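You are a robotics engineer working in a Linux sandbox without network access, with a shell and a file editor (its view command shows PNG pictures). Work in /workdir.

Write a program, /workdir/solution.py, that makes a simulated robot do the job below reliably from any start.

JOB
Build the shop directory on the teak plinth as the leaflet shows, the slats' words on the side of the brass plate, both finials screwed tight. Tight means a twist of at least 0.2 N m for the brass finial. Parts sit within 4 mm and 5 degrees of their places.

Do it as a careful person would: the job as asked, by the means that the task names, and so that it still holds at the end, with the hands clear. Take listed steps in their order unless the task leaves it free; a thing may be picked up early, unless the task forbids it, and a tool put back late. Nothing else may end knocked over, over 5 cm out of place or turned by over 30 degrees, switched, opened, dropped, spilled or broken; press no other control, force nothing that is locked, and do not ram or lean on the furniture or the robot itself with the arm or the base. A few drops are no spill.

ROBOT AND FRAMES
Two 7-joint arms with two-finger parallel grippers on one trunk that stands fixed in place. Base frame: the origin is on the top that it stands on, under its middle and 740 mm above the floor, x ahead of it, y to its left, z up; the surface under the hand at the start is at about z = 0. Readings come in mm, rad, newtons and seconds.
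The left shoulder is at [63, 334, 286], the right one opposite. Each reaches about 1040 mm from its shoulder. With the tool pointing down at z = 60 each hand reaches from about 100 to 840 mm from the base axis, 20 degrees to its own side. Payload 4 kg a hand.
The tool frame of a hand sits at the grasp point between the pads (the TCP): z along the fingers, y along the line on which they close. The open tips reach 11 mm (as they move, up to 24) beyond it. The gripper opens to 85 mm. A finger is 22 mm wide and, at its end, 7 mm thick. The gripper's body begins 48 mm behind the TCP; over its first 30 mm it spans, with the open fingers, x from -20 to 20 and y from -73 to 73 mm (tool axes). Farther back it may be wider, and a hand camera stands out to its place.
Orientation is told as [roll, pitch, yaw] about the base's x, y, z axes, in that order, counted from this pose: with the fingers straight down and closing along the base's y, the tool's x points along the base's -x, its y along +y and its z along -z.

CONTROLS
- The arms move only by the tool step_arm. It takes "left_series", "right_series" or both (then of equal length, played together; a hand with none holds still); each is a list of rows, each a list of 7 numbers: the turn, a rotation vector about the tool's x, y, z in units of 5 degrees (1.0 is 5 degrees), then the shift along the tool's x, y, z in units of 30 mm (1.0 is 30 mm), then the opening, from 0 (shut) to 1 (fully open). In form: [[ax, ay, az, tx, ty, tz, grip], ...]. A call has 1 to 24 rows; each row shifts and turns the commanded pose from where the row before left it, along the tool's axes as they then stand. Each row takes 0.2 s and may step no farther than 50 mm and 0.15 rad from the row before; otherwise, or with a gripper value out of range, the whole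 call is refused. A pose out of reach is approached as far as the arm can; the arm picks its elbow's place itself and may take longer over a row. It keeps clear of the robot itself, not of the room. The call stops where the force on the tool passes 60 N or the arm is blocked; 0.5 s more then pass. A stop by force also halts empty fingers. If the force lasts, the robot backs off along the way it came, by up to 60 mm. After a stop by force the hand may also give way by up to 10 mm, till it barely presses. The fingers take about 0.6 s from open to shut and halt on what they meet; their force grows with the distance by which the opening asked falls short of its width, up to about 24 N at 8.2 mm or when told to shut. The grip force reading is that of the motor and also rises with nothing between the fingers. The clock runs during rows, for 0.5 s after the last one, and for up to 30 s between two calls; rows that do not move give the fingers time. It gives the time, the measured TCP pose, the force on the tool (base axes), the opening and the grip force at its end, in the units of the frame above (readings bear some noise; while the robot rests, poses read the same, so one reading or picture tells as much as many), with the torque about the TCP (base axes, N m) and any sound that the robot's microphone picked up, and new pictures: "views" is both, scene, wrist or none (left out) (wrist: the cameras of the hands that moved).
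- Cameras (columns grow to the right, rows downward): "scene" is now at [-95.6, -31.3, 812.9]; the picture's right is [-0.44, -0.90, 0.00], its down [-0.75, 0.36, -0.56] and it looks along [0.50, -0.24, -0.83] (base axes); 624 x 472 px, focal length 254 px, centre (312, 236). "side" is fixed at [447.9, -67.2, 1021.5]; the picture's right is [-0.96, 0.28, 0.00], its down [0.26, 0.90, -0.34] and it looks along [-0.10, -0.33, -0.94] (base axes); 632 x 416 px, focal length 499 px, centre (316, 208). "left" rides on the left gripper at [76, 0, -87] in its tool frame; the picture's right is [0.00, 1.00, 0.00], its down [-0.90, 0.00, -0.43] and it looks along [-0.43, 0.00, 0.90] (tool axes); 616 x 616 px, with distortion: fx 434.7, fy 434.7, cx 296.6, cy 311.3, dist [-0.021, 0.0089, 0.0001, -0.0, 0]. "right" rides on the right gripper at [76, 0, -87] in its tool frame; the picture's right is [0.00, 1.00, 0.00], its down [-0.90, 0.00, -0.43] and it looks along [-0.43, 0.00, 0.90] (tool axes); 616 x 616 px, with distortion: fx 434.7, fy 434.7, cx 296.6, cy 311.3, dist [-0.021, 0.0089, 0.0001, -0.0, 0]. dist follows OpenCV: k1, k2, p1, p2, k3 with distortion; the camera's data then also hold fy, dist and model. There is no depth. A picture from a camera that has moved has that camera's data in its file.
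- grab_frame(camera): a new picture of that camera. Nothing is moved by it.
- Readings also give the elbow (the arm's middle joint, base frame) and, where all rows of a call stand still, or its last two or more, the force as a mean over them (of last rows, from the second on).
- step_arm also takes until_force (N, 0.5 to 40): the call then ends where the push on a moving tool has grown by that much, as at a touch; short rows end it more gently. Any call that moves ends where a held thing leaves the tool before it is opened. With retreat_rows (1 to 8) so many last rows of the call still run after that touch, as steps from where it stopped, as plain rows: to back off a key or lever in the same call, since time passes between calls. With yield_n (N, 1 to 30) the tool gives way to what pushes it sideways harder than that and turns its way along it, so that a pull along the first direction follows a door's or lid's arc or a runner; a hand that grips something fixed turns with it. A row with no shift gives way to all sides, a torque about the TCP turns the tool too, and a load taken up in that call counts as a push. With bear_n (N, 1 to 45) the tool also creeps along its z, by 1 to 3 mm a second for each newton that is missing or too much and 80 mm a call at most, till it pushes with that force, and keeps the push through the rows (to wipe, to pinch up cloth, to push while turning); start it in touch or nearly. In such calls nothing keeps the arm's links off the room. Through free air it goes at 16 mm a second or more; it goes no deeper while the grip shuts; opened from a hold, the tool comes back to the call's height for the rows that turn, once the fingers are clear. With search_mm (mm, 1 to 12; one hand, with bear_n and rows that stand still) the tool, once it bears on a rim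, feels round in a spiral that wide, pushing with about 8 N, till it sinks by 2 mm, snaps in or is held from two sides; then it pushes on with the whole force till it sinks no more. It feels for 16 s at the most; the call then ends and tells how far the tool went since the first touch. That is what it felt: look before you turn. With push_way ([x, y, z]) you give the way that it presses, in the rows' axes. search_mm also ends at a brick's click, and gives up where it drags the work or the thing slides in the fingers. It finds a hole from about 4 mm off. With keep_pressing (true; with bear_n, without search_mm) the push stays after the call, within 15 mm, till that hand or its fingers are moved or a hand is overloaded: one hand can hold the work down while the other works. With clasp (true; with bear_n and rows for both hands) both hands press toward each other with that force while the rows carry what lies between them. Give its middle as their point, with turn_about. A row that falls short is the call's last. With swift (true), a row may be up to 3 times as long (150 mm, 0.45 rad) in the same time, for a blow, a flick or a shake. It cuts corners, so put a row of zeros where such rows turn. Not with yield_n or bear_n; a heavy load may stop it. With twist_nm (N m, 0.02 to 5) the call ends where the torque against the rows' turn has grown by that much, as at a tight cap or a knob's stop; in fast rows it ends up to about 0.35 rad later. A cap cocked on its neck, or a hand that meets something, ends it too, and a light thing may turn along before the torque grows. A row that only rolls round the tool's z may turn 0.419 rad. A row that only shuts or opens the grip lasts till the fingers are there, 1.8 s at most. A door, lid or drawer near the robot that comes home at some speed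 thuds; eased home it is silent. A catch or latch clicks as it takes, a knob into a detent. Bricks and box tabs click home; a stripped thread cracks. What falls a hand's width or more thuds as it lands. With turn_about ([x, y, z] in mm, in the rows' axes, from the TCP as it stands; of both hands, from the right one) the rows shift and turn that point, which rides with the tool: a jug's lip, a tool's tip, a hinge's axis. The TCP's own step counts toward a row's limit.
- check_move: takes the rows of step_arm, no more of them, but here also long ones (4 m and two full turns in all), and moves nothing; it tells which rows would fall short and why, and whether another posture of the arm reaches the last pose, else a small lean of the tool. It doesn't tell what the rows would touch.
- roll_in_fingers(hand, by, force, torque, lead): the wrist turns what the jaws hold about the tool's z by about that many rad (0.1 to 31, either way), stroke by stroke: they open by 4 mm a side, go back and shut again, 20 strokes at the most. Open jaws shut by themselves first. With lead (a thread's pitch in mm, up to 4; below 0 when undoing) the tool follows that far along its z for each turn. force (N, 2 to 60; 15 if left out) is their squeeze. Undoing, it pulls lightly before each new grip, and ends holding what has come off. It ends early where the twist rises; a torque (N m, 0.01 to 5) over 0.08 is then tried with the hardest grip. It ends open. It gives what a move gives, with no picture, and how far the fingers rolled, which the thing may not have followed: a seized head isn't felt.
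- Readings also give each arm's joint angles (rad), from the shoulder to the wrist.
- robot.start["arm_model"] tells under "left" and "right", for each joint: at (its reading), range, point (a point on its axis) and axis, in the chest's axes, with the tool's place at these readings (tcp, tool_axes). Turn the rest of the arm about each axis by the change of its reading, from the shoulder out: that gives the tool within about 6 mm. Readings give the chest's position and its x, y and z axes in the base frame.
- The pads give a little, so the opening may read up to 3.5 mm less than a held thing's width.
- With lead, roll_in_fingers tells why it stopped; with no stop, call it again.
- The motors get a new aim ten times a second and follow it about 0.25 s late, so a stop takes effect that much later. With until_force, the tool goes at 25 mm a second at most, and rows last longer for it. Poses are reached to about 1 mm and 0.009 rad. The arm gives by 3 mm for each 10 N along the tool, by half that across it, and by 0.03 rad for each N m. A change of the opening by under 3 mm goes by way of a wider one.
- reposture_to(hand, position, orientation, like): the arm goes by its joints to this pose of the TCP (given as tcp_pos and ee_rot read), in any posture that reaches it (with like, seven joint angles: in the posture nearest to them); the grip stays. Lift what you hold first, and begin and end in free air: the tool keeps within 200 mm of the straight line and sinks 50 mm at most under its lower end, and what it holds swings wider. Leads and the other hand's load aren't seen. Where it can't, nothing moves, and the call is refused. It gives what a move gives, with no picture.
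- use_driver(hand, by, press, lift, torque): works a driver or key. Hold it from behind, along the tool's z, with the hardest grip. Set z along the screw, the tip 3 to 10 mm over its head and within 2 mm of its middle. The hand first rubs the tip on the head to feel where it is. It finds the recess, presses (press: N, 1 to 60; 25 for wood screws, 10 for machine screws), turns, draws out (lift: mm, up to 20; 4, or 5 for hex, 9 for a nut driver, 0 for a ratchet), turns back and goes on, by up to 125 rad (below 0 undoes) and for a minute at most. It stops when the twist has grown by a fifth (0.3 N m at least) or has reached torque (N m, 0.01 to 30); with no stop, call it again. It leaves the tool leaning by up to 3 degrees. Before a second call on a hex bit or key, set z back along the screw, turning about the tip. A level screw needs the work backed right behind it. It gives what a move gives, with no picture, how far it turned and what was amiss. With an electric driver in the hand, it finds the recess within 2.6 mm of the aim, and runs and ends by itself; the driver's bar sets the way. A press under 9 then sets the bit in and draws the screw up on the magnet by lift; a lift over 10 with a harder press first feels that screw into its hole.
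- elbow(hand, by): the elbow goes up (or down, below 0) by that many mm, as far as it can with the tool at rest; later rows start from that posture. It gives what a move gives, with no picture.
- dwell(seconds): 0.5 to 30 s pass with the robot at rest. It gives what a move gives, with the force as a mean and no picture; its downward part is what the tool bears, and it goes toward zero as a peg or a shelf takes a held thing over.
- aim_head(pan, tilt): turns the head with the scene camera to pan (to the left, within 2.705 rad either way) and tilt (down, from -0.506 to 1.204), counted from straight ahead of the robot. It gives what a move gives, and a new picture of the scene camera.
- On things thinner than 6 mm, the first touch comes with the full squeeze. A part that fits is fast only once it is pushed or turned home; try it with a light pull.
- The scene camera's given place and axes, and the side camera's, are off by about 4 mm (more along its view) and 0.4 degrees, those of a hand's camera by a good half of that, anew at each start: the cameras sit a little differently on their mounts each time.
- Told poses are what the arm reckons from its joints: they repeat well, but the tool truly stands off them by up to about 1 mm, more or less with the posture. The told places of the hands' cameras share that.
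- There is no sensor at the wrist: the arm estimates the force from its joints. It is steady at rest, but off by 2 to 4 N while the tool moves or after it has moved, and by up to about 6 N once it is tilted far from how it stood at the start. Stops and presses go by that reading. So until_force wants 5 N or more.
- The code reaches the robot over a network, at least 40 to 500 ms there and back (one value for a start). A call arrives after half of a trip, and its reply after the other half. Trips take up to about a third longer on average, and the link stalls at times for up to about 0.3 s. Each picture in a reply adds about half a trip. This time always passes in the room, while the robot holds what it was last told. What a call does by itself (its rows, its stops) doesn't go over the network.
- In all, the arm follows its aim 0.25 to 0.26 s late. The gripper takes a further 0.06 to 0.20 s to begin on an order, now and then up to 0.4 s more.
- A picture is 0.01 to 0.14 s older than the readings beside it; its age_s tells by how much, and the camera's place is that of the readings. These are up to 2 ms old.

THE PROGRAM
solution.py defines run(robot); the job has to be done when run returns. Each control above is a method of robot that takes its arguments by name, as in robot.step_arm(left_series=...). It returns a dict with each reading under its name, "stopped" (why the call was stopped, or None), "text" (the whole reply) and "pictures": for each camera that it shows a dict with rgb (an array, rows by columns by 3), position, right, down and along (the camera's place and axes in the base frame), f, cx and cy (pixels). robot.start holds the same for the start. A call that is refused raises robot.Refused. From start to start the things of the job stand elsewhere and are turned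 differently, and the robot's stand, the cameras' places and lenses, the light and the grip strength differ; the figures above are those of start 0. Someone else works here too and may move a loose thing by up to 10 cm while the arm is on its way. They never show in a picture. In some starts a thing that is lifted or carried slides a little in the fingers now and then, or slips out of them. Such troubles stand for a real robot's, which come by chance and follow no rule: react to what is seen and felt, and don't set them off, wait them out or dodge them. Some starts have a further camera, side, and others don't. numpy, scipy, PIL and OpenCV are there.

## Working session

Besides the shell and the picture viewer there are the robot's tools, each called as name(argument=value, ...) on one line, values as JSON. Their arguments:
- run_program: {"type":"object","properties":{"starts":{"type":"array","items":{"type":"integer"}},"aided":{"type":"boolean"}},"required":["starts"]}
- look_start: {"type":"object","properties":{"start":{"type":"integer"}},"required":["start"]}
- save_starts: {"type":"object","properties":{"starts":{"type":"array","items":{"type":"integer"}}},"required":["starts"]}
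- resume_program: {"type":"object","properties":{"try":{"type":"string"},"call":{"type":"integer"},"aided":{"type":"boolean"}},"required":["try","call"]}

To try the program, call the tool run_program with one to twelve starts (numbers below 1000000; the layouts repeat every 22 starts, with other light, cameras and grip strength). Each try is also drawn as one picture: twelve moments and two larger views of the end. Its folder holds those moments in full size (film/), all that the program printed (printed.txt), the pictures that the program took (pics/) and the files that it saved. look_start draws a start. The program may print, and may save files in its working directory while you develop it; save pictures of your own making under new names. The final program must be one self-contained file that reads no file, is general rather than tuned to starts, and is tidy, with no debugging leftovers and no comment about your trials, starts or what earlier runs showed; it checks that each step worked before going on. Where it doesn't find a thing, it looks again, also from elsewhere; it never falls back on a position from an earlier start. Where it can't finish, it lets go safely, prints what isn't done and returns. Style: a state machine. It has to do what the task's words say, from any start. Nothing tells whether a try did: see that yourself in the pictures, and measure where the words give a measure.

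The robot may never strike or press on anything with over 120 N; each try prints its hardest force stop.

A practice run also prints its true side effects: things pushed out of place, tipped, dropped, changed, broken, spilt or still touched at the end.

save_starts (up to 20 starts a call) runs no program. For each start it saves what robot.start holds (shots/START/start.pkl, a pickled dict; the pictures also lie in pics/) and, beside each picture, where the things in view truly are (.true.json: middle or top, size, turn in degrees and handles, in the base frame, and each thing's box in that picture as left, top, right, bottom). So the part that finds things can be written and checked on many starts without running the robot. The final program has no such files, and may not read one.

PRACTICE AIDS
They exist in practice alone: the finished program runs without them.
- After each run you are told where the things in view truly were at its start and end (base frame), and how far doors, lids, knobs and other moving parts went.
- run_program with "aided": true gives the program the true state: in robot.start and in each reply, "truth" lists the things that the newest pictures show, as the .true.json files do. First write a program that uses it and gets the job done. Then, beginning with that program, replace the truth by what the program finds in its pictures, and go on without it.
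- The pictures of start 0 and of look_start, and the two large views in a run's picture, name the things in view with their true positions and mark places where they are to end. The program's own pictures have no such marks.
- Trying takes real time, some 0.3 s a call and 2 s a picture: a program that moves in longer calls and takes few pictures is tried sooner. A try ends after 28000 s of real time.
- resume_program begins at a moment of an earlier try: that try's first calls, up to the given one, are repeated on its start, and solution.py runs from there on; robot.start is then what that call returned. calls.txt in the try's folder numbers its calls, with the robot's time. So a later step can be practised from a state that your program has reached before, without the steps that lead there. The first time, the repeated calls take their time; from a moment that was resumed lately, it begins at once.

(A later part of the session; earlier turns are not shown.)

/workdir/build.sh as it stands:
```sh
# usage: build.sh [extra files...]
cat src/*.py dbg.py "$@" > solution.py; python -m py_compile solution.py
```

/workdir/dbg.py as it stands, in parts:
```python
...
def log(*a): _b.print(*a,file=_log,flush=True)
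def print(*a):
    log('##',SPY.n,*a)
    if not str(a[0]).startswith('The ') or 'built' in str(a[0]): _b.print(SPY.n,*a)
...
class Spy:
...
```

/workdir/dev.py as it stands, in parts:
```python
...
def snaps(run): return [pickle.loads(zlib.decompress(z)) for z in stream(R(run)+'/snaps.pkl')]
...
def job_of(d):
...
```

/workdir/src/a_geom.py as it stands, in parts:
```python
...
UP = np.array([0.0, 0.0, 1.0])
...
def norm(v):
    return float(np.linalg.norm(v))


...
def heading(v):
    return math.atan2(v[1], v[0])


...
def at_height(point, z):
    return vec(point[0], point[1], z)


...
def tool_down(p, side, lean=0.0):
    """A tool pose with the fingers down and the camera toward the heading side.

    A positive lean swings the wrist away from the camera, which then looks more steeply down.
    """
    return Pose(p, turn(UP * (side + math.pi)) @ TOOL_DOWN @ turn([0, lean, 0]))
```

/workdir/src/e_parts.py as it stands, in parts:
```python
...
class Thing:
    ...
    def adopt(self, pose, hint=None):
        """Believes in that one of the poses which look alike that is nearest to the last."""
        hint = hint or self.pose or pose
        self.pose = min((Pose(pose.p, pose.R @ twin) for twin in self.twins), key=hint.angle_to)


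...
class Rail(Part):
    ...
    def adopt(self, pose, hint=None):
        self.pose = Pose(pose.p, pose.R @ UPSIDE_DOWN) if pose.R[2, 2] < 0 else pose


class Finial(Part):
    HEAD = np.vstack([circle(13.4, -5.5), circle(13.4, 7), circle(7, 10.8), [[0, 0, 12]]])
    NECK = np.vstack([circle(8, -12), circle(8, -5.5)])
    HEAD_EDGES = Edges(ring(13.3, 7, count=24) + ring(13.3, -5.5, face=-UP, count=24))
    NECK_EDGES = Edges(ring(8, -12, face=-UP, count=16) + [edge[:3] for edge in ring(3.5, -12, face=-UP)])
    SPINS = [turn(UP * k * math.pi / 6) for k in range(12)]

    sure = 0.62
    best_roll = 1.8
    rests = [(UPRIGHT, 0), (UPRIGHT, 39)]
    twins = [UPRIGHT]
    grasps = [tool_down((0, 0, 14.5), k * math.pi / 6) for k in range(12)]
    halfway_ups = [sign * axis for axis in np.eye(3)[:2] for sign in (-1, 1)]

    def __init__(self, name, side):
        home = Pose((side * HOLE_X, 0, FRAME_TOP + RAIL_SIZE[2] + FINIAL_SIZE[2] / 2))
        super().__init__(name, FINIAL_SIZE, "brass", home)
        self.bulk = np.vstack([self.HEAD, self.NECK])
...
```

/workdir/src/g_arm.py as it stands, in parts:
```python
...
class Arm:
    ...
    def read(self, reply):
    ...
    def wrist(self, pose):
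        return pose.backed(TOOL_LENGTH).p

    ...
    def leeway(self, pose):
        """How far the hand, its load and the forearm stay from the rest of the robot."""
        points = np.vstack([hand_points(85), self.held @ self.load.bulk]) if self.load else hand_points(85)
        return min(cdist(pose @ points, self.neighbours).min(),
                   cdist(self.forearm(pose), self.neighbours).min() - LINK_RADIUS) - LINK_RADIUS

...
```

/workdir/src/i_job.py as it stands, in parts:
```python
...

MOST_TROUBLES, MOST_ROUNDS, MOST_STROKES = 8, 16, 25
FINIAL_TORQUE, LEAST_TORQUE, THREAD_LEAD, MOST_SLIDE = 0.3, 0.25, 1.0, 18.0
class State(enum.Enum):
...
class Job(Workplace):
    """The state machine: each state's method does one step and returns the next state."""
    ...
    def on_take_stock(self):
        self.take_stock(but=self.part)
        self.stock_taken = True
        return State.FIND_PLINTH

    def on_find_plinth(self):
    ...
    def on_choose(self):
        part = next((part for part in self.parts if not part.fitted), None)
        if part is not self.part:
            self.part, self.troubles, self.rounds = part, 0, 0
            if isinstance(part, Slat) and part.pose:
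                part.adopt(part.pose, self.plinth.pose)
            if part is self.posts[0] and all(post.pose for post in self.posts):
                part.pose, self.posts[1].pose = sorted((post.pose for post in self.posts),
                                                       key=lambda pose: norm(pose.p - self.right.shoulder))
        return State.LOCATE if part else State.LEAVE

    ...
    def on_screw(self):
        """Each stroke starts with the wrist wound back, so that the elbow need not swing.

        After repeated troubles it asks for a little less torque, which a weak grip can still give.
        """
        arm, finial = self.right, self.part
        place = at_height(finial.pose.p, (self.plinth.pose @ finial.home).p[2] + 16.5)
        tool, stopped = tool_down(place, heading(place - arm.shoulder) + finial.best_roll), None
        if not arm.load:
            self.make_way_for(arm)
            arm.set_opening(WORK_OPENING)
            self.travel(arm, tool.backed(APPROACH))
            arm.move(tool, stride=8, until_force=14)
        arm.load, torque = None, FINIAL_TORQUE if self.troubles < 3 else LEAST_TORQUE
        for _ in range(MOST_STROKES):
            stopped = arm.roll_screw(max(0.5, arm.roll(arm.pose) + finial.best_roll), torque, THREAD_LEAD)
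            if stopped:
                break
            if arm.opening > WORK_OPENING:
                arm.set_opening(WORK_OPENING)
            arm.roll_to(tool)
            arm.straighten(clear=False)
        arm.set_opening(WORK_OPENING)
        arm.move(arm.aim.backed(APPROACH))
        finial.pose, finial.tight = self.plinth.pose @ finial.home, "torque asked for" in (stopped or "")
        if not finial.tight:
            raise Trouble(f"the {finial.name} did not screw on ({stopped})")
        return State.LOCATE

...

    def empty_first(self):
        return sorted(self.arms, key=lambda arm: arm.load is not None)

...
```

View /workdir/tmp/a.png

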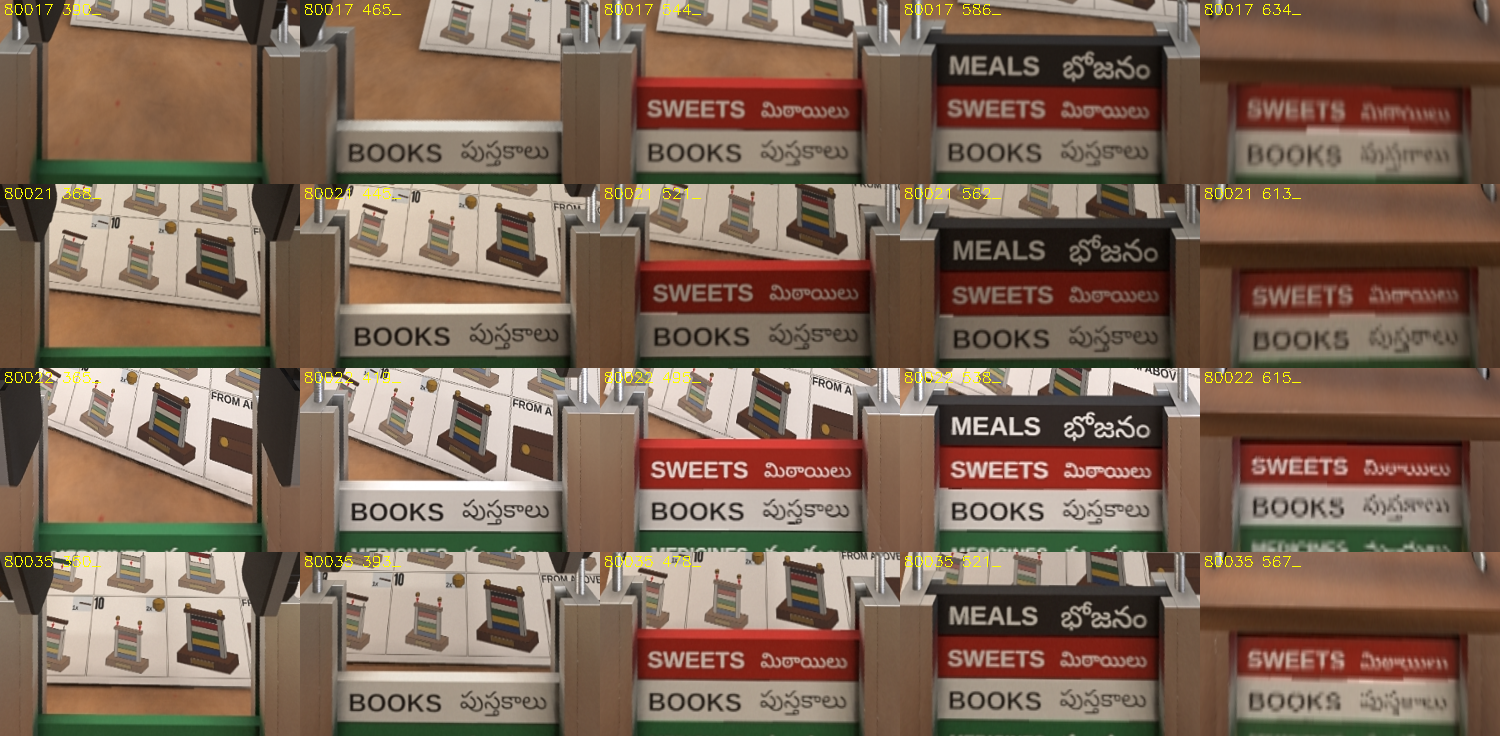

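```bash
cd /workdir && cat > t82.py <<'E'
from dev import *
seen=set()
for r in sorted(glob.glob('runs/02[89]_*')):
    k=int(r.split('start')[1])%22
    if k in seen: continue
    seen.add(k);job=job_of(snaps(r[5:])[-1]);a=job.right;a.load=None;out=[]
    for f in job.finials:
        place=(job.plinth.pose@f.home).p+UP*16.5
        out.append((round(norm((place-a.shoulder)[:2])),[round(a.leeway(tool_down(place,heading(place-a.shoulder)+x))) for x in (0,.4,.7,1,1.3,1.8,-1.8)]))
    st=re.findall(r'strokes: (\d+)',open(r+'/log.txt').read())
    print(k,out,''.join(st))
E
python t82.py; cat ex_railfin.py; sed -n 1,81p src/c_hand.py | grep -n "def hand_points" -A22
```

```text
0 [(209, [112, 108, 104, 91, 86, 86, 86]), (348, [252, 249, 243, 231, 227, 227, 227])] 2222222222322222222224
1 [(135, [43, 40, 40, 24, 17, 17, 17]), (296, [203, 199, 194, 182, 177, 177, 177])] 222222222222322322222222222224
2 [(190, [90, 86, 83, 69, 64, 64, 64]), (346, [246, 242, 236, 224, 220, 220, 220])] 2222222222422222222223
4 [(236, [140, 137, 132, 119, 115, 115, 115]), (385, [290, 286, 280, 268, 264, 264, 264])] 2222222222322222222223
5 [(281, [182, 179, 173, 161, 157, 157, 157]), (381, [285, 281, 275, 263, 259, 259, 259])] 2222222222322222222223
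6 [(189, [91, 87, 84, 69, 65, 65, 65]), (292, [196, 192, 187, 174, 170, 170, 170])] 2222222222322222222224
9 [(174, [80, 76, 73, 59, 54, 54, 54]), (335, [241, 237, 231, 219, 215, 215, 215])] 2222222222322222222224
11 [(272, [176, 172, 167, 154, 150, 150, 150]), (360, [265, 262, 256, 244, 240, 240, 240])] 2222222222322222222223
14 [(123, [28, 24, 25, 8, 2, 1, 2]), (279, [181, 177, 172, 159, 155, 155, 155])] 3333333333322222222224
15 [(207, [106, 102, 99, 85, 80, 80, 80]), (345, [244, 240, 235, 223, 219, 219, 219])] 2222222222322222222223
18 [(183, [83, 79, 76, 62, 57, 57, 57]), (295, [197, 193, 188, 175, 171, 171, 171])] 2222222222322222222223
19 [(159, [65, 61, 59, 44, 39, 39, 39]), (317, [222, 218, 213, 200, 196, 196, 196])] 2222222222322222222224
3 [(196, [99, 95, 91, 77, 73, 73, 73]), (333, [237, 233, 227, 215, 211, 211, 211])] 2222222222322222222223
7 [(265, [170, 167, 162, 149, 145, 145, 145]), (412, [310, 310, 308, 296, 292, 292, 292])] 2222222222322222222223
8 [(230, [131, 127, 123, 110, 105, 105, 105]), (371, [272, 269, 263, 251, 247, 247, 247])] 2222222222322222222223
10 [(263, [165, 161, 156, 143, 139, 139, 139]), (369, [272, 268, 262, 251, 247, 247, 247])] 2222222222322222222224
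12 [(239, [141, 137, 133, 120, 115, 115, 116]), (318, [223, 219, 213, 201, 197, 197, 197])] 2222222222422222222223
13 [(230, [136, 133, 129, 115, 111, 111, 111]), (376, [282, 279, 273, 261, 257, 257, 257])] 2222222222322222222224
16 [(229, [130, 126, 122, 108, 104, 104, 104]), (375, [277, 273, 267, 255, 251, 251, 251])] 2222222222322222222223
17 [(249, [152, 148, 143, 130, 126, 126, 126]), (412, [309, 309, 304, 293, 289, 289, 289])] 2222222222322222222224
20 [(188, [91, 87, 83, 69, 65, 65, 65]), (335, [237, 234, 228, 216, 212, 212, 212])] 2222222222322222222224
21 [(209, [112, 108, 104, 90, 86, 86, 86]), (331, [236, 232, 226, 214, 210, 210, 210])] 2222222222322222222223
def run(robot):
    print(robot.start.keys())
    if 'arm_model' not in robot.start:
        robot.start['arm_model']={'left':{'point':[0,[63,334,0]]},'right':{'point':[0,[63,-334,0]]}}
    robot=Spy(robot)
    R=Arm(robot,'right');L=Arm(robot,'left')
    def st(tag,a=R):
        print('  ',robot.n,tag,a.pose.p,'short',(a.pose.p-a.aim.p),'F',a.force,'T',a.torque,'w',a.opening)
    def up(a,z,**k): a.move(a.aim.shifted(UP*(z-a.aim.p[2])),**k)
    R.set_opening(86);up(R,330);R.look()
    pl=tpose(robot.get('teak plinth')[0],39)
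    tops=[pl@Pose.upright((-79,0,158),0),pl@Pose.upright((79,0,158),math.pi)]
    R.move(tool_down(pl@vec(10,0,290),pl.yaw),swing=True,settle=1)
    pic=R.picture();R.mount=find_mount(pic)
    def look_tops(tag):
        v=R.look();keep(tag,v,pl=pl)
        for i in(0,1):
            P,s=fit_edges([v],POST_TOP_EDGES,tops[i],[2,2,0.3,0,0,.02],(8,5,3,2,2));print(tag,show(pl.inverse()@P),s);tops[i]=Pose(at_height(P.p,197),P.R)
    look_tops('tops')
    # wobble test
    R.set_opening(0);g=tool_down(pl@vec(82-3-11-2,0,158+8+24),pl.yaw);R.move(g.shifted(UP*30));R.move(g,stride=10,settle=1)
    for d in(0,2,3,4,5,6,0):
        R.push(g.shifted(pl.R[:,0]*d),settle=3);v=R.look();P,s=fit_edges([v],POST_TOP_EDGES,tops[1],[2,2,0.3,0,0,.02],(12,8,5,3,2,2));print('wobble',d,R.force@pl.R,(pl.inverse()@P).p,s)
    up(R,330);R.set_opening(86)
    rail=tpose(robot.get('top rail')[0],14)
    R.move(tool_down(at_height(rail.p,330),rail.yaw),swing=True);R.move(tool_down(at_height(rail.p,170),rail.yaw),settle=1)
    v=R.look();keep('rail',v,rail=rail);rail,s=fit_edges([v],RAIL_EDGES,rail,[2,2,.5,0,0,.02],(5,3,2,2));print('rail',show(rail),s)
    R.set_opening(48);R.move(tool_down(at_height(rail.p,26),rail.yaw),stride=20,settle=1);R.set_opening(0);st('shut');held=R.pose.inverse()@rail
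    up(R,290,stride=25)
    mid=Pose.upright((tops[0].p+tops[1].p)/2,heading(tops[1].p-tops[0].p))
    R.move(mid.shifted(UP*60)@held.inverse(),swing=True,stride=25,settle=1)
    def inhand(tag):
        nonlocal held
        v=R.look();keep(tag,v,rail=v.tool@held);P,s=fit_edges([v],RAIL_EDGES,v.tool@held,[2,.3,1,0,0.02,0.003],(10,6,3,2,2));print(tag,show(held),show(v.tool.inverse()@P),s);held=v.tool.inverse()@P
    inhand('held')
    h=mid.shifted(UP*(23+14+3))@held.inverse();R.move(h,stride=10,settle=1);inhand('hover')
    R.push(h.shifted(-UP*9));st('in');inhand('in')
    r=R.push(h.shifted(-UP*29),until_force=10);st('down');inhand('down')
    R.set_opening(48);up(R,330,stride=20);R.set_opening(86)
    print('RAIL DONE',robot.n)
    for f,sx in zip(robot.get('brass finial'),(-1,1)):
        f=tpose(f,24)
        R.move(tool_down(at_height(f.p,330),pl.yaw),swing=True);R.move(tool_down(at_height(f.p,80),pl.yaw),settle=1)
        keep('fin%d'%sx,R.look(),f=f)
        for yaw in(pl.yaw+D(90),pl.yaw):
            R.set_opening(44);R.move(tool_down(at_height(f.p,26.5),yaw),stride=20,settle=1);R.set_opening(0);st('shut')
        keep('fingrip%d'%sx,R.look(),f=f)
        up(R,290,stride=25)
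        stud=mid@vec(sx*82,0,23)
        h=tool_down(stud+UP*(26.5+3),pl.yaw);R.move(h.shifted(UP*30),swing=True,stride=25);R.move(h,stride=10,settle=1);keep('finheld%d'%sx,R.look())
        r=R.push(h.shifted(-UP*10),until_force=6,stride=2);st('touch %s'%r)
        for i in range(5):
            r=robot.roll_in_fingers(hand='right',by=31,force=15,torque=0.3,lead=1.0);R.read(r);R.aim=R.pose;st('roll');print(r['time_s'],R.joints[6],[ (t['centre'],t['yaw'],t['tilt']) for t in robot.get('brass finial')])
            if 'twist' in r['text'] or 'tight' in r['text']: break
        R.grip=R.opening/FULL_OPENING;up(R,330);R.set_opening(86);keep('findone%d'%sx,R.look())
66:def hand_points(opening):
67-    """Points on the hand and wrist, in the tool frame, for judging clearances."""
68-    tip, gap = tip_reach(opening), opening / 2
69-    points = []
70-    for side in (-1, 1):
71-        points += [box([-9, 0, 9], [side * gap, side * (gap + 7)], [tip]),
72-                   box([-11, 0, 11], [side * gap, side * (gap + 7)], [tip - 5, tip - 14]),
73-                   box([-11, 11], [side * gap, side * (gap + 15)], [tip - 24, tip - 36]),
74-                   box([-20, 0, 20], [side * (gap + 10), side * (gap + 28)], [tip - 48]),
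75-                   box([-20, 0, 20], [side * 12, side * 38, side * max(63, gap + 31)], [-48, -75])]
76-    points += [box([-51, -35], [-20, 0, 20], [-82, -118]),
77-               box([62, 80, 98], [-22, 0, 22], [-82, -113]),
78-               box([87], [-45, 0, 45], [-135, -162])]
79-    points += [[vec(0, 0, -height) + 46 * direction(k * math.pi / 4) for k in range(8)]
80-               for height in range(115, 370, 50)]
81-    return np.vstack(points)
```

```bash
cd /workdir && python - <<'E'
def sub(f,a,b):
    s=open(f).read();assert s.count(a)==1,(f,a,s.count(a));open(f,'w').write(s.replace(a,b))
j='src/i_job.py'
sub(j,"MOST_TROUBLES, MOST_ROUNDS, MOST_STROKES = 8, 16, 25","MOST_TROUBLES, MOST_ROUNDS, MOST_TURN = 8, 16, 90.0")
sub(j,"""                part.adopt(part.pose, self.plinth.pose)
            if part is self.posts[0]""","""                part.adopt(part.pose, self.plinth.pose)
            if isinstance(part, Finial):
                part.best_roll = self.widest_roll(part)
            if part is self.posts[0]""")
sub(j,"""        place = at_height(finial.pose.p, (self.plinth.pose @ finial.home).p[2] + 16.5)
        tool, stopped = tool_down(place, heading(place - arm.shoulder) + finial.best_roll), None
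""","""        tool, stopped = self.screwing(finial, finial.pose.p, finial.best_roll), None
""")
sub(j,"for _ in range(MOST_STROKES):","for _ in range(round(MOST_TURN / (2 * finial.best_roll))):")
sub(j,'''    def empty_first(self):''','''    def screwing(self, finial, place, roll):
        """The right hand's pose for turning a finial at a place, at a roll of the wrist."""
        place = at_height(place, (self.plinth.pose @ finial.home).p[2] + 16.5)
        return tool_down(place, heading(place - self.right.shoulder) + roll)

    def widest_roll(self, finial):
        """How far the hand may roll either way on a finial and stay clear of its own shoulder."""
        place = (self.plinth.pose @ finial.home).p
        return next((roll for roll in (1.8, 1.0) if self.right.leeway(self.screwing(finial, place, roll)) > 20), 0.7)

    def empty_first(self):''')
sub('src/e_parts.py',"    sure = 0.62\n    best_roll = 1.8\n","    sure = 0.62\n")
E
cat > ex_screw.py <<'E'
TIME_CAP=1300
def run(robot):
    global SPY,JOB
    SPY=Spy(robot);JOB=job=Job(SPY);JOB.state=''
    try:
        job.on_take_stock()
        for s in job.slats: s.fitted=True
        job.on_take_stock=lambda: (setattr(job,'on_take_stock',types.MethodType(Job.on_take_stock,job)),first())[1]
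        def first():
            for s in job.slats: s.fitted=False
            job.on_find_plinth()
            for s in job.slats: s.fitted=True
            return State.CHOOSE
        job.run()
        print('ROLLS',[f.best_roll for f in job.finials])
    except Exception:
        log(traceback.format_exc());_b.print(traceback.format_exc()[-600:])
    log('END call',SPY.n,'t',SPY.last['time_s'],'cpu',time.process_time())
import types
E
sh build.sh ex_screw.py; awk 'length>120' src/*.py; python - <<'E'
import os;os.chdir('/workdir')
from dev import *
seen=set()
for r in sorted(glob.glob('runs/02[89]_*')):
    k=int(r.split('start')[1])%22
    if k in seen: continue
    seen.add(k);job=job_of(snaps(r[5:])[-1]);job.right.load=None;print(k,[job.widest_roll(f) for f in job.finials],end='; ')
E
```

```text
0 [1.8, 1.8]; 1 [1.0, 1.8]; 2 [1.8, 1.8]; 4 [1.8, 1.8]; 5 [1.8, 1.8]; 6 [1.8, 1.8]; 9 [1.8, 1.8]; 11 [1.8, 1.8]; 14 [0.7, 1.8]; 15 [1.8, 1.8]; 18 [1.8, 1.8]; 19 [1.8, 1.8]; 3 [1.8, 1.8]; 7 [1.8, 1.8]; 8 [1.8, 1.8]; 10 [1.8, 1.8]; 12 [1.8, 1.8]; 13 [1.8, 1.8]; 16 [1.8, 1.8]; 17 [1.8, 1.8]; 20 [1.8, 1.8]; 21 [1.8, 1.8]; 
```

run_program(starts=[14,36,1])

```text
start 14: the program ran to its end; ended at 967 s after 376 calls; force stops 0; side effects: none; picture: runs/040_start14/film.png
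truly, at the start (base frame, mm): teak plinth middle [36.0, -528.0, 20.0], turned -79.0 degrees; top rail middle [-160.0, -716.0, 7.0], turned -93.0 degrees; grooved post middle [167.0, -806.0, 112.0], turned -96.0 degrees; grooved post middle [158.0, -885.0, 112.0], turned -96.0 degrees; name slat middle [-9.0, -175.0, 21.0], turned -94.0 degrees; name slat middle [-93.0, -169.0, 21.0], turned -94.0 degrees; name slat middle [116.0, -183.0, 21.0], turned -94.0 degrees; name slat middle [32.0, -178.0, 21.0], turned -94.0 degrees; name slat middle [-51.0, -172.0, 21.0], turned -94.0 degrees; name slat middle [74.0, -180.0, 21.0], turned -94.0 degrees; brass finial middle [15.0, -769.0, 12.0], turned -127.0 degrees; brass finial middle [37.0, -833.0, 12.0], turned -111.0 degrees; directory leaflet middle [326.0, -498.0, 133.0], turned -106.0 degrees; reflective tape roll middle [410.0, -20.0, 13.0], turned -90.0 degrees
truly, at the end (base frame, mm): teak plinth middle [36.0, -528.0, 20.0], turned -79.0 degrees; top rail middle [37.0, -528.0, 203.0], turned -79.0 degrees; grooved post middle [21.0, -450.0, 115.0], turned -80.0 degrees; grooved post middle [51.0, -606.0, 115.0], turned 100.0 degrees; name slat middle [-9.0, -175.0, 21.0], turned -94.0 degrees; name slat middle [-93.0, -169.0, 21.0], turned -94.0 degrees; name slat middle [116.0, -183.0, 21.0], turned -94.0 degrees; name slat middle [32.0, -178.0, 21.0], turned -94.0 degrees; name slat middle [-51.0, -172.0, 21.0], turned -94.0 degrees; name slat middle [74.0, -180.0, 21.0], turned -94.0 degrees; brass finial middle [51.0, -609.0, 222.0], turned -48.0 degrees; brass finial middle [21.0, -447.0, 222.0], turned -133.0 degrees; directory leaflet middle [326.0, -498.0, 133.0], turned -106.0 degrees
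376 The directory is built.
376 ROLLS [0.7, 1.8]

start 36: the program ran to its end; ended at 933 s after 392 calls; force stops 0; side effects: none; picture: runs/040_start36/film.png
truly, at the start (base frame, mm): teak plinth middle [36.0, -528.0, 20.0], turned -79.0 degrees; top rail middle [-160.0, -716.0, 7.0], turned -93.0 degrees; grooved post middle [167.0, -806.0, 112.0], turned -96.0 degrees; grooved post middle [158.0, -885.0, 112.0], turned -96.0 degrees; name slat middle [-9.0, -175.0, 21.0], turned -94.0 degrees; name slat middle [-93.0, -169.0, 21.0], turned -94.0 degrees; name slat middle [116.0, -183.0, 21.0], turned -94.0 degrees; name slat middle [32.0, -178.0, 21.0], turned -94.0 degrees; name slat middle [-51.0, -172.0, 21.0], turned -94.0 degrees; name slat middle [74.0, -180.0, 21.0], turned -94.0 degrees; brass finial middle [15.0, -769.0, 12.0], turned -127.0 degrees; brass finial middle [37.0, -833.0, 12.0], turned -111.0 degrees; directory leaflet middle [326.0, -498.0, 133.0], turned -106.0 degrees; reflective tape roll middle [410.0, -20.0, 13.0], turned -90.0 degrees
truly, at the end (base frame, mm): teak plinth middle [36.0, -528.0, 20.0], turned -79.0 degrees; top rail middle [36.0, -527.0, 203.0], turned -79.0 degrees; grooved post middle [21.0, -450.0, 115.0], turned -80.0 degrees; grooved post middle [51.0, -605.0, 115.0], turned 100.0 degrees; name slat middle [-9.0, -175.0, 21.0], turned -94.0 degrees; name slat middle [-93.0, -169.0, 21.0], turned -94.0 degrees; name slat middle [116.0, -183.0, 21.0], turned -94.0 degrees; name slat middle [32.0, -178.0, 21.0], turned -94.0 degrees; name slat middle [-51.0, -172.0, 21.0], turned -94.0 degrees; name slat middle [74.0, -180.0, 21.0], turned -94.0 degrees; brass finial middle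 [51.0, -608.0, 222.0], turned -39.0 degrees; brass finial middle [21.0, -447.0, 222.0], turned -133.0 degrees; directory leaflet middle [326.0, -498.0, 133.0], turned -106.0 degrees
392 The directory is built.
392 ROLLS [0.7, 1.8]

start 1: the program ran to its end; ended at 900 s after 395 calls; force stops 0; side effects: none; picture: runs/040_start1/film.png
truly, at the start (base frame, mm): teak plinth middle [134.0, -537.0, 20.0], turned -80.0 degrees; top rail middle [3.0, -676.0, 7.0], turned -86.0 degrees; grooved post middle [232.0, -792.0, 112.0], turned -63.0 degrees; grooved post middle [268.0, -864.0, 112.0], turned -63.0 degrees; name slat middle [36.0, -180.0, 21.0], turned -104.0 degrees; name slat middle [-46.0, -160.0, 21.0], turned -104.0 degrees; name slat middle [158.0, -210.0, 21.0], turned -104.0 degrees; name slat middle [77.0, -190.0, 21.0], turned -104.0 degrees; name slat middle [-5.0, -170.0, 21.0], turned -104.0 degrees; name slat middle [117.0, -200.0, 21.0], turned -104.0 degrees; brass finial middle [115.0, -727.0, 12.0], turned -124.0 degrees; brass finial middle [93.0, -818.0, 12.0], turned -101.0 degrees; directory leaflet middle [378.0, -506.0, 133.0], turned -84.0 degrees; reflective tape roll middle [510.0, -20.0, 13.0], turned -90.0 degrees
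truly, at the end (base frame, mm): teak plinth middle [134.0, -538.0, 20.0], turned -80.0 degrees; top rail middle [135.0, -537.0, 203.0], turned -80.0 degrees; grooved post middle [121.0, -459.0, 115.0], turned -81.0 degrees; grooved post middle [148.0, -616.0, 115.0], turned 99.0 degrees; name slat middle [36.0, -180.0, 21.0], turned -104.0 degrees; name slat middle [-46.0, -160.0, 21.0], turned -104.0 degrees; name slat middle [158.0, -210.0, 21.0], turned -104.0 degrees; name slat middle [77.0, -190.0, 21.0], turned -104.0 degrees; name slat middle [-5.0, -170.0, 21.0], turned -104.0 degrees; name slat middle [117.0, -200.0, 21.0], turned -104.0 degrees; brass finial middle [121.0, -456.0, 222.0], turned -74.0 degrees; brass finial middle [149.0, -619.0, 222.0], turned 19.0 degrees; directory leaflet middle [378.0, -506.0, 133.0], turned -84.0 degrees; post holder middle [250.0, -828.0, 16.0], turned -63.0 degrees
395 The directory is built.
395 ROLLS [1.0, 1.8]
```

```bash
cd /workdir; for s in 14 36 1; do echo "## $s"; python - <<E
import re
t=open('runs/040_start$s/log.txt').read()
for seg in t.split('== SCREW')[1:]:
    seg=seg.split('== LOCATE')[0]
    r=[float(x) for x in re.findall(r'fingers rolled: ([\d.]+)',seg)]
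    print(len(r),round(sum(r),1),''.join(re.findall(r'strokes: (\d+)',seg)),set(re.sub(r'TEXT \d+','',l).strip()[:150] for l in seg.split('\n') if 'TEXT' in l and not re.search('fingers rolled|strokes:',l)))
    print('   ',[l.strip() for l in seg.split('\n') if l.startswith('   rolled')][-2:])
print([l for l in t.split('\n') if 'leant' in l or 'Trouble' in l or 'blocked' in l])
E
done; cat src/*.py > solution.py; python -m py_compile solution.py; cp solution.py old/clean_041.py; rm -rf old/src_041; cp -r src old/src_041; diff old/clean_039.py solution.py
```

```text
## 14
28 37.9 2222222222222222222222222222 {'stopped: the twist at the wrist rose to the torque asked for', 'right hand out of reach, approached as far as the arm can: row 1'}
    ['rolled 291 [  21.1 -447.1  238.9] 41.2 [-0.  -0.4 -0.1]', 'rolled 294 [  20.8 -446.3  239.2] 39.6 [ 0.  -0.4 -0. ]']
11 38.3 22222222223 {'stopped: the twist at the wrist rose to the torque asked for'}
    ['rolled 356 [  50.5 -608.4  238.7] 40.8 [-0.2 -0.  -0.1]', 'rolled 358 [  51.2 -608.8  237.1] 39.2 [-0.1 -0.1 -0.1]']
[]
## 36
28 37.9 2222222222222222222222222222 {'stopped: the twist at the wrist rose to the torque asked for', 'right hand out of reach, approached as far as the arm can: row 1'}
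    ['rolled 288 [  21.1 -447.1  238.9] 40.7 [ 0.3  0.4 -0.1]', 'rolled 291 [  20.3 -447.2  238.7] 39.6 [ 0.1  0.3 -0.1]']
11 38.1 22222222225 {'stopped: the twist at the wrist rose to the torque asked for'}
    ['rolled 369 [  51.5 -608.6  238.6] 40.7 [-0.3  0.2 -0. ]', 'rolled 371 [  51.7 -608.4  238.9] 39.2 [ 0.2  0.3 -0.1]']
[]
## 1
21 39.7 222222222222222222222 {'stopped: the twist at the wrist rose to the torque asked for', 'right hand out of reach, approached as far as the arm can: row 1'}
    ['rolled 293 [ 120.9 -456.3  238.4] 41.2 [0.1 0.2 0.1]', 'rolled 296 [ 120.6 -456.6  239.6] 39.5 [-0.   0.   0.1]']
11 38.5 22222222223 {'stopped: the twist at the wrist rose to the torque asked for', 'right hand out of reach, approached as far as the arm can: row 1'}
    ['rolled 377 [ 148.6 -618.5  237.8] 40.3 [0.  0.3 0.1]', 'rolled 380 [ 149.1 -619.1  238.8] 40.3 [0.2 0.3 0.1]']
[]
1052d1051
<     best_roll = 1.8
2072c2071
< MOST_TROUBLES, MOST_ROUNDS, MOST_STROKES = 8, 16, 25
---
> MOST_TROUBLES, MOST_ROUNDS, MOST_TURN = 8, 16, 90.0
2120a2120,2121
>             if isinstance(part, Finial):
>                 part.best_roll = self.widest_roll(part)
2172,2173c2173
<         place = at_height(finial.pose.p, (self.plinth.pose @ finial.home).p[2] + 16.5)
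<         tool, stopped = tool_down(place, heading(place - arm.shoulder) + finial.best_roll), None
---
>         tool, stopped = self.screwing(finial, finial.pose.p, finial.best_roll), None
2180c2180
<         for _ in range(MOST_STROKES):
---
>         for _ in range(round(MOST_TURN / (2 * finial.best_roll))):
2227a2228,2237
> 
>     def screwing(self, finial, place, roll):
>         """The right hand's pose for turning a finial at a place, at a roll of the wrist."""
>         place = at_height(place, (self.plinth.pose @ finial.home).p[2] + 16.5)
>         return tool_down(place, heading(place - self.right.shoulder) + roll)
> 
>     def widest_roll(self, finial):
>         """How far the hand may roll either way on a finial and stay clear of its own shoulder."""
>         place = (self.plinth.pose @ finial.home).p
>         return next((roll for roll in (1.8, 1.0) if self.right.leeway(self.screwing(finial, place, roll)) > 20), 0.7)
```

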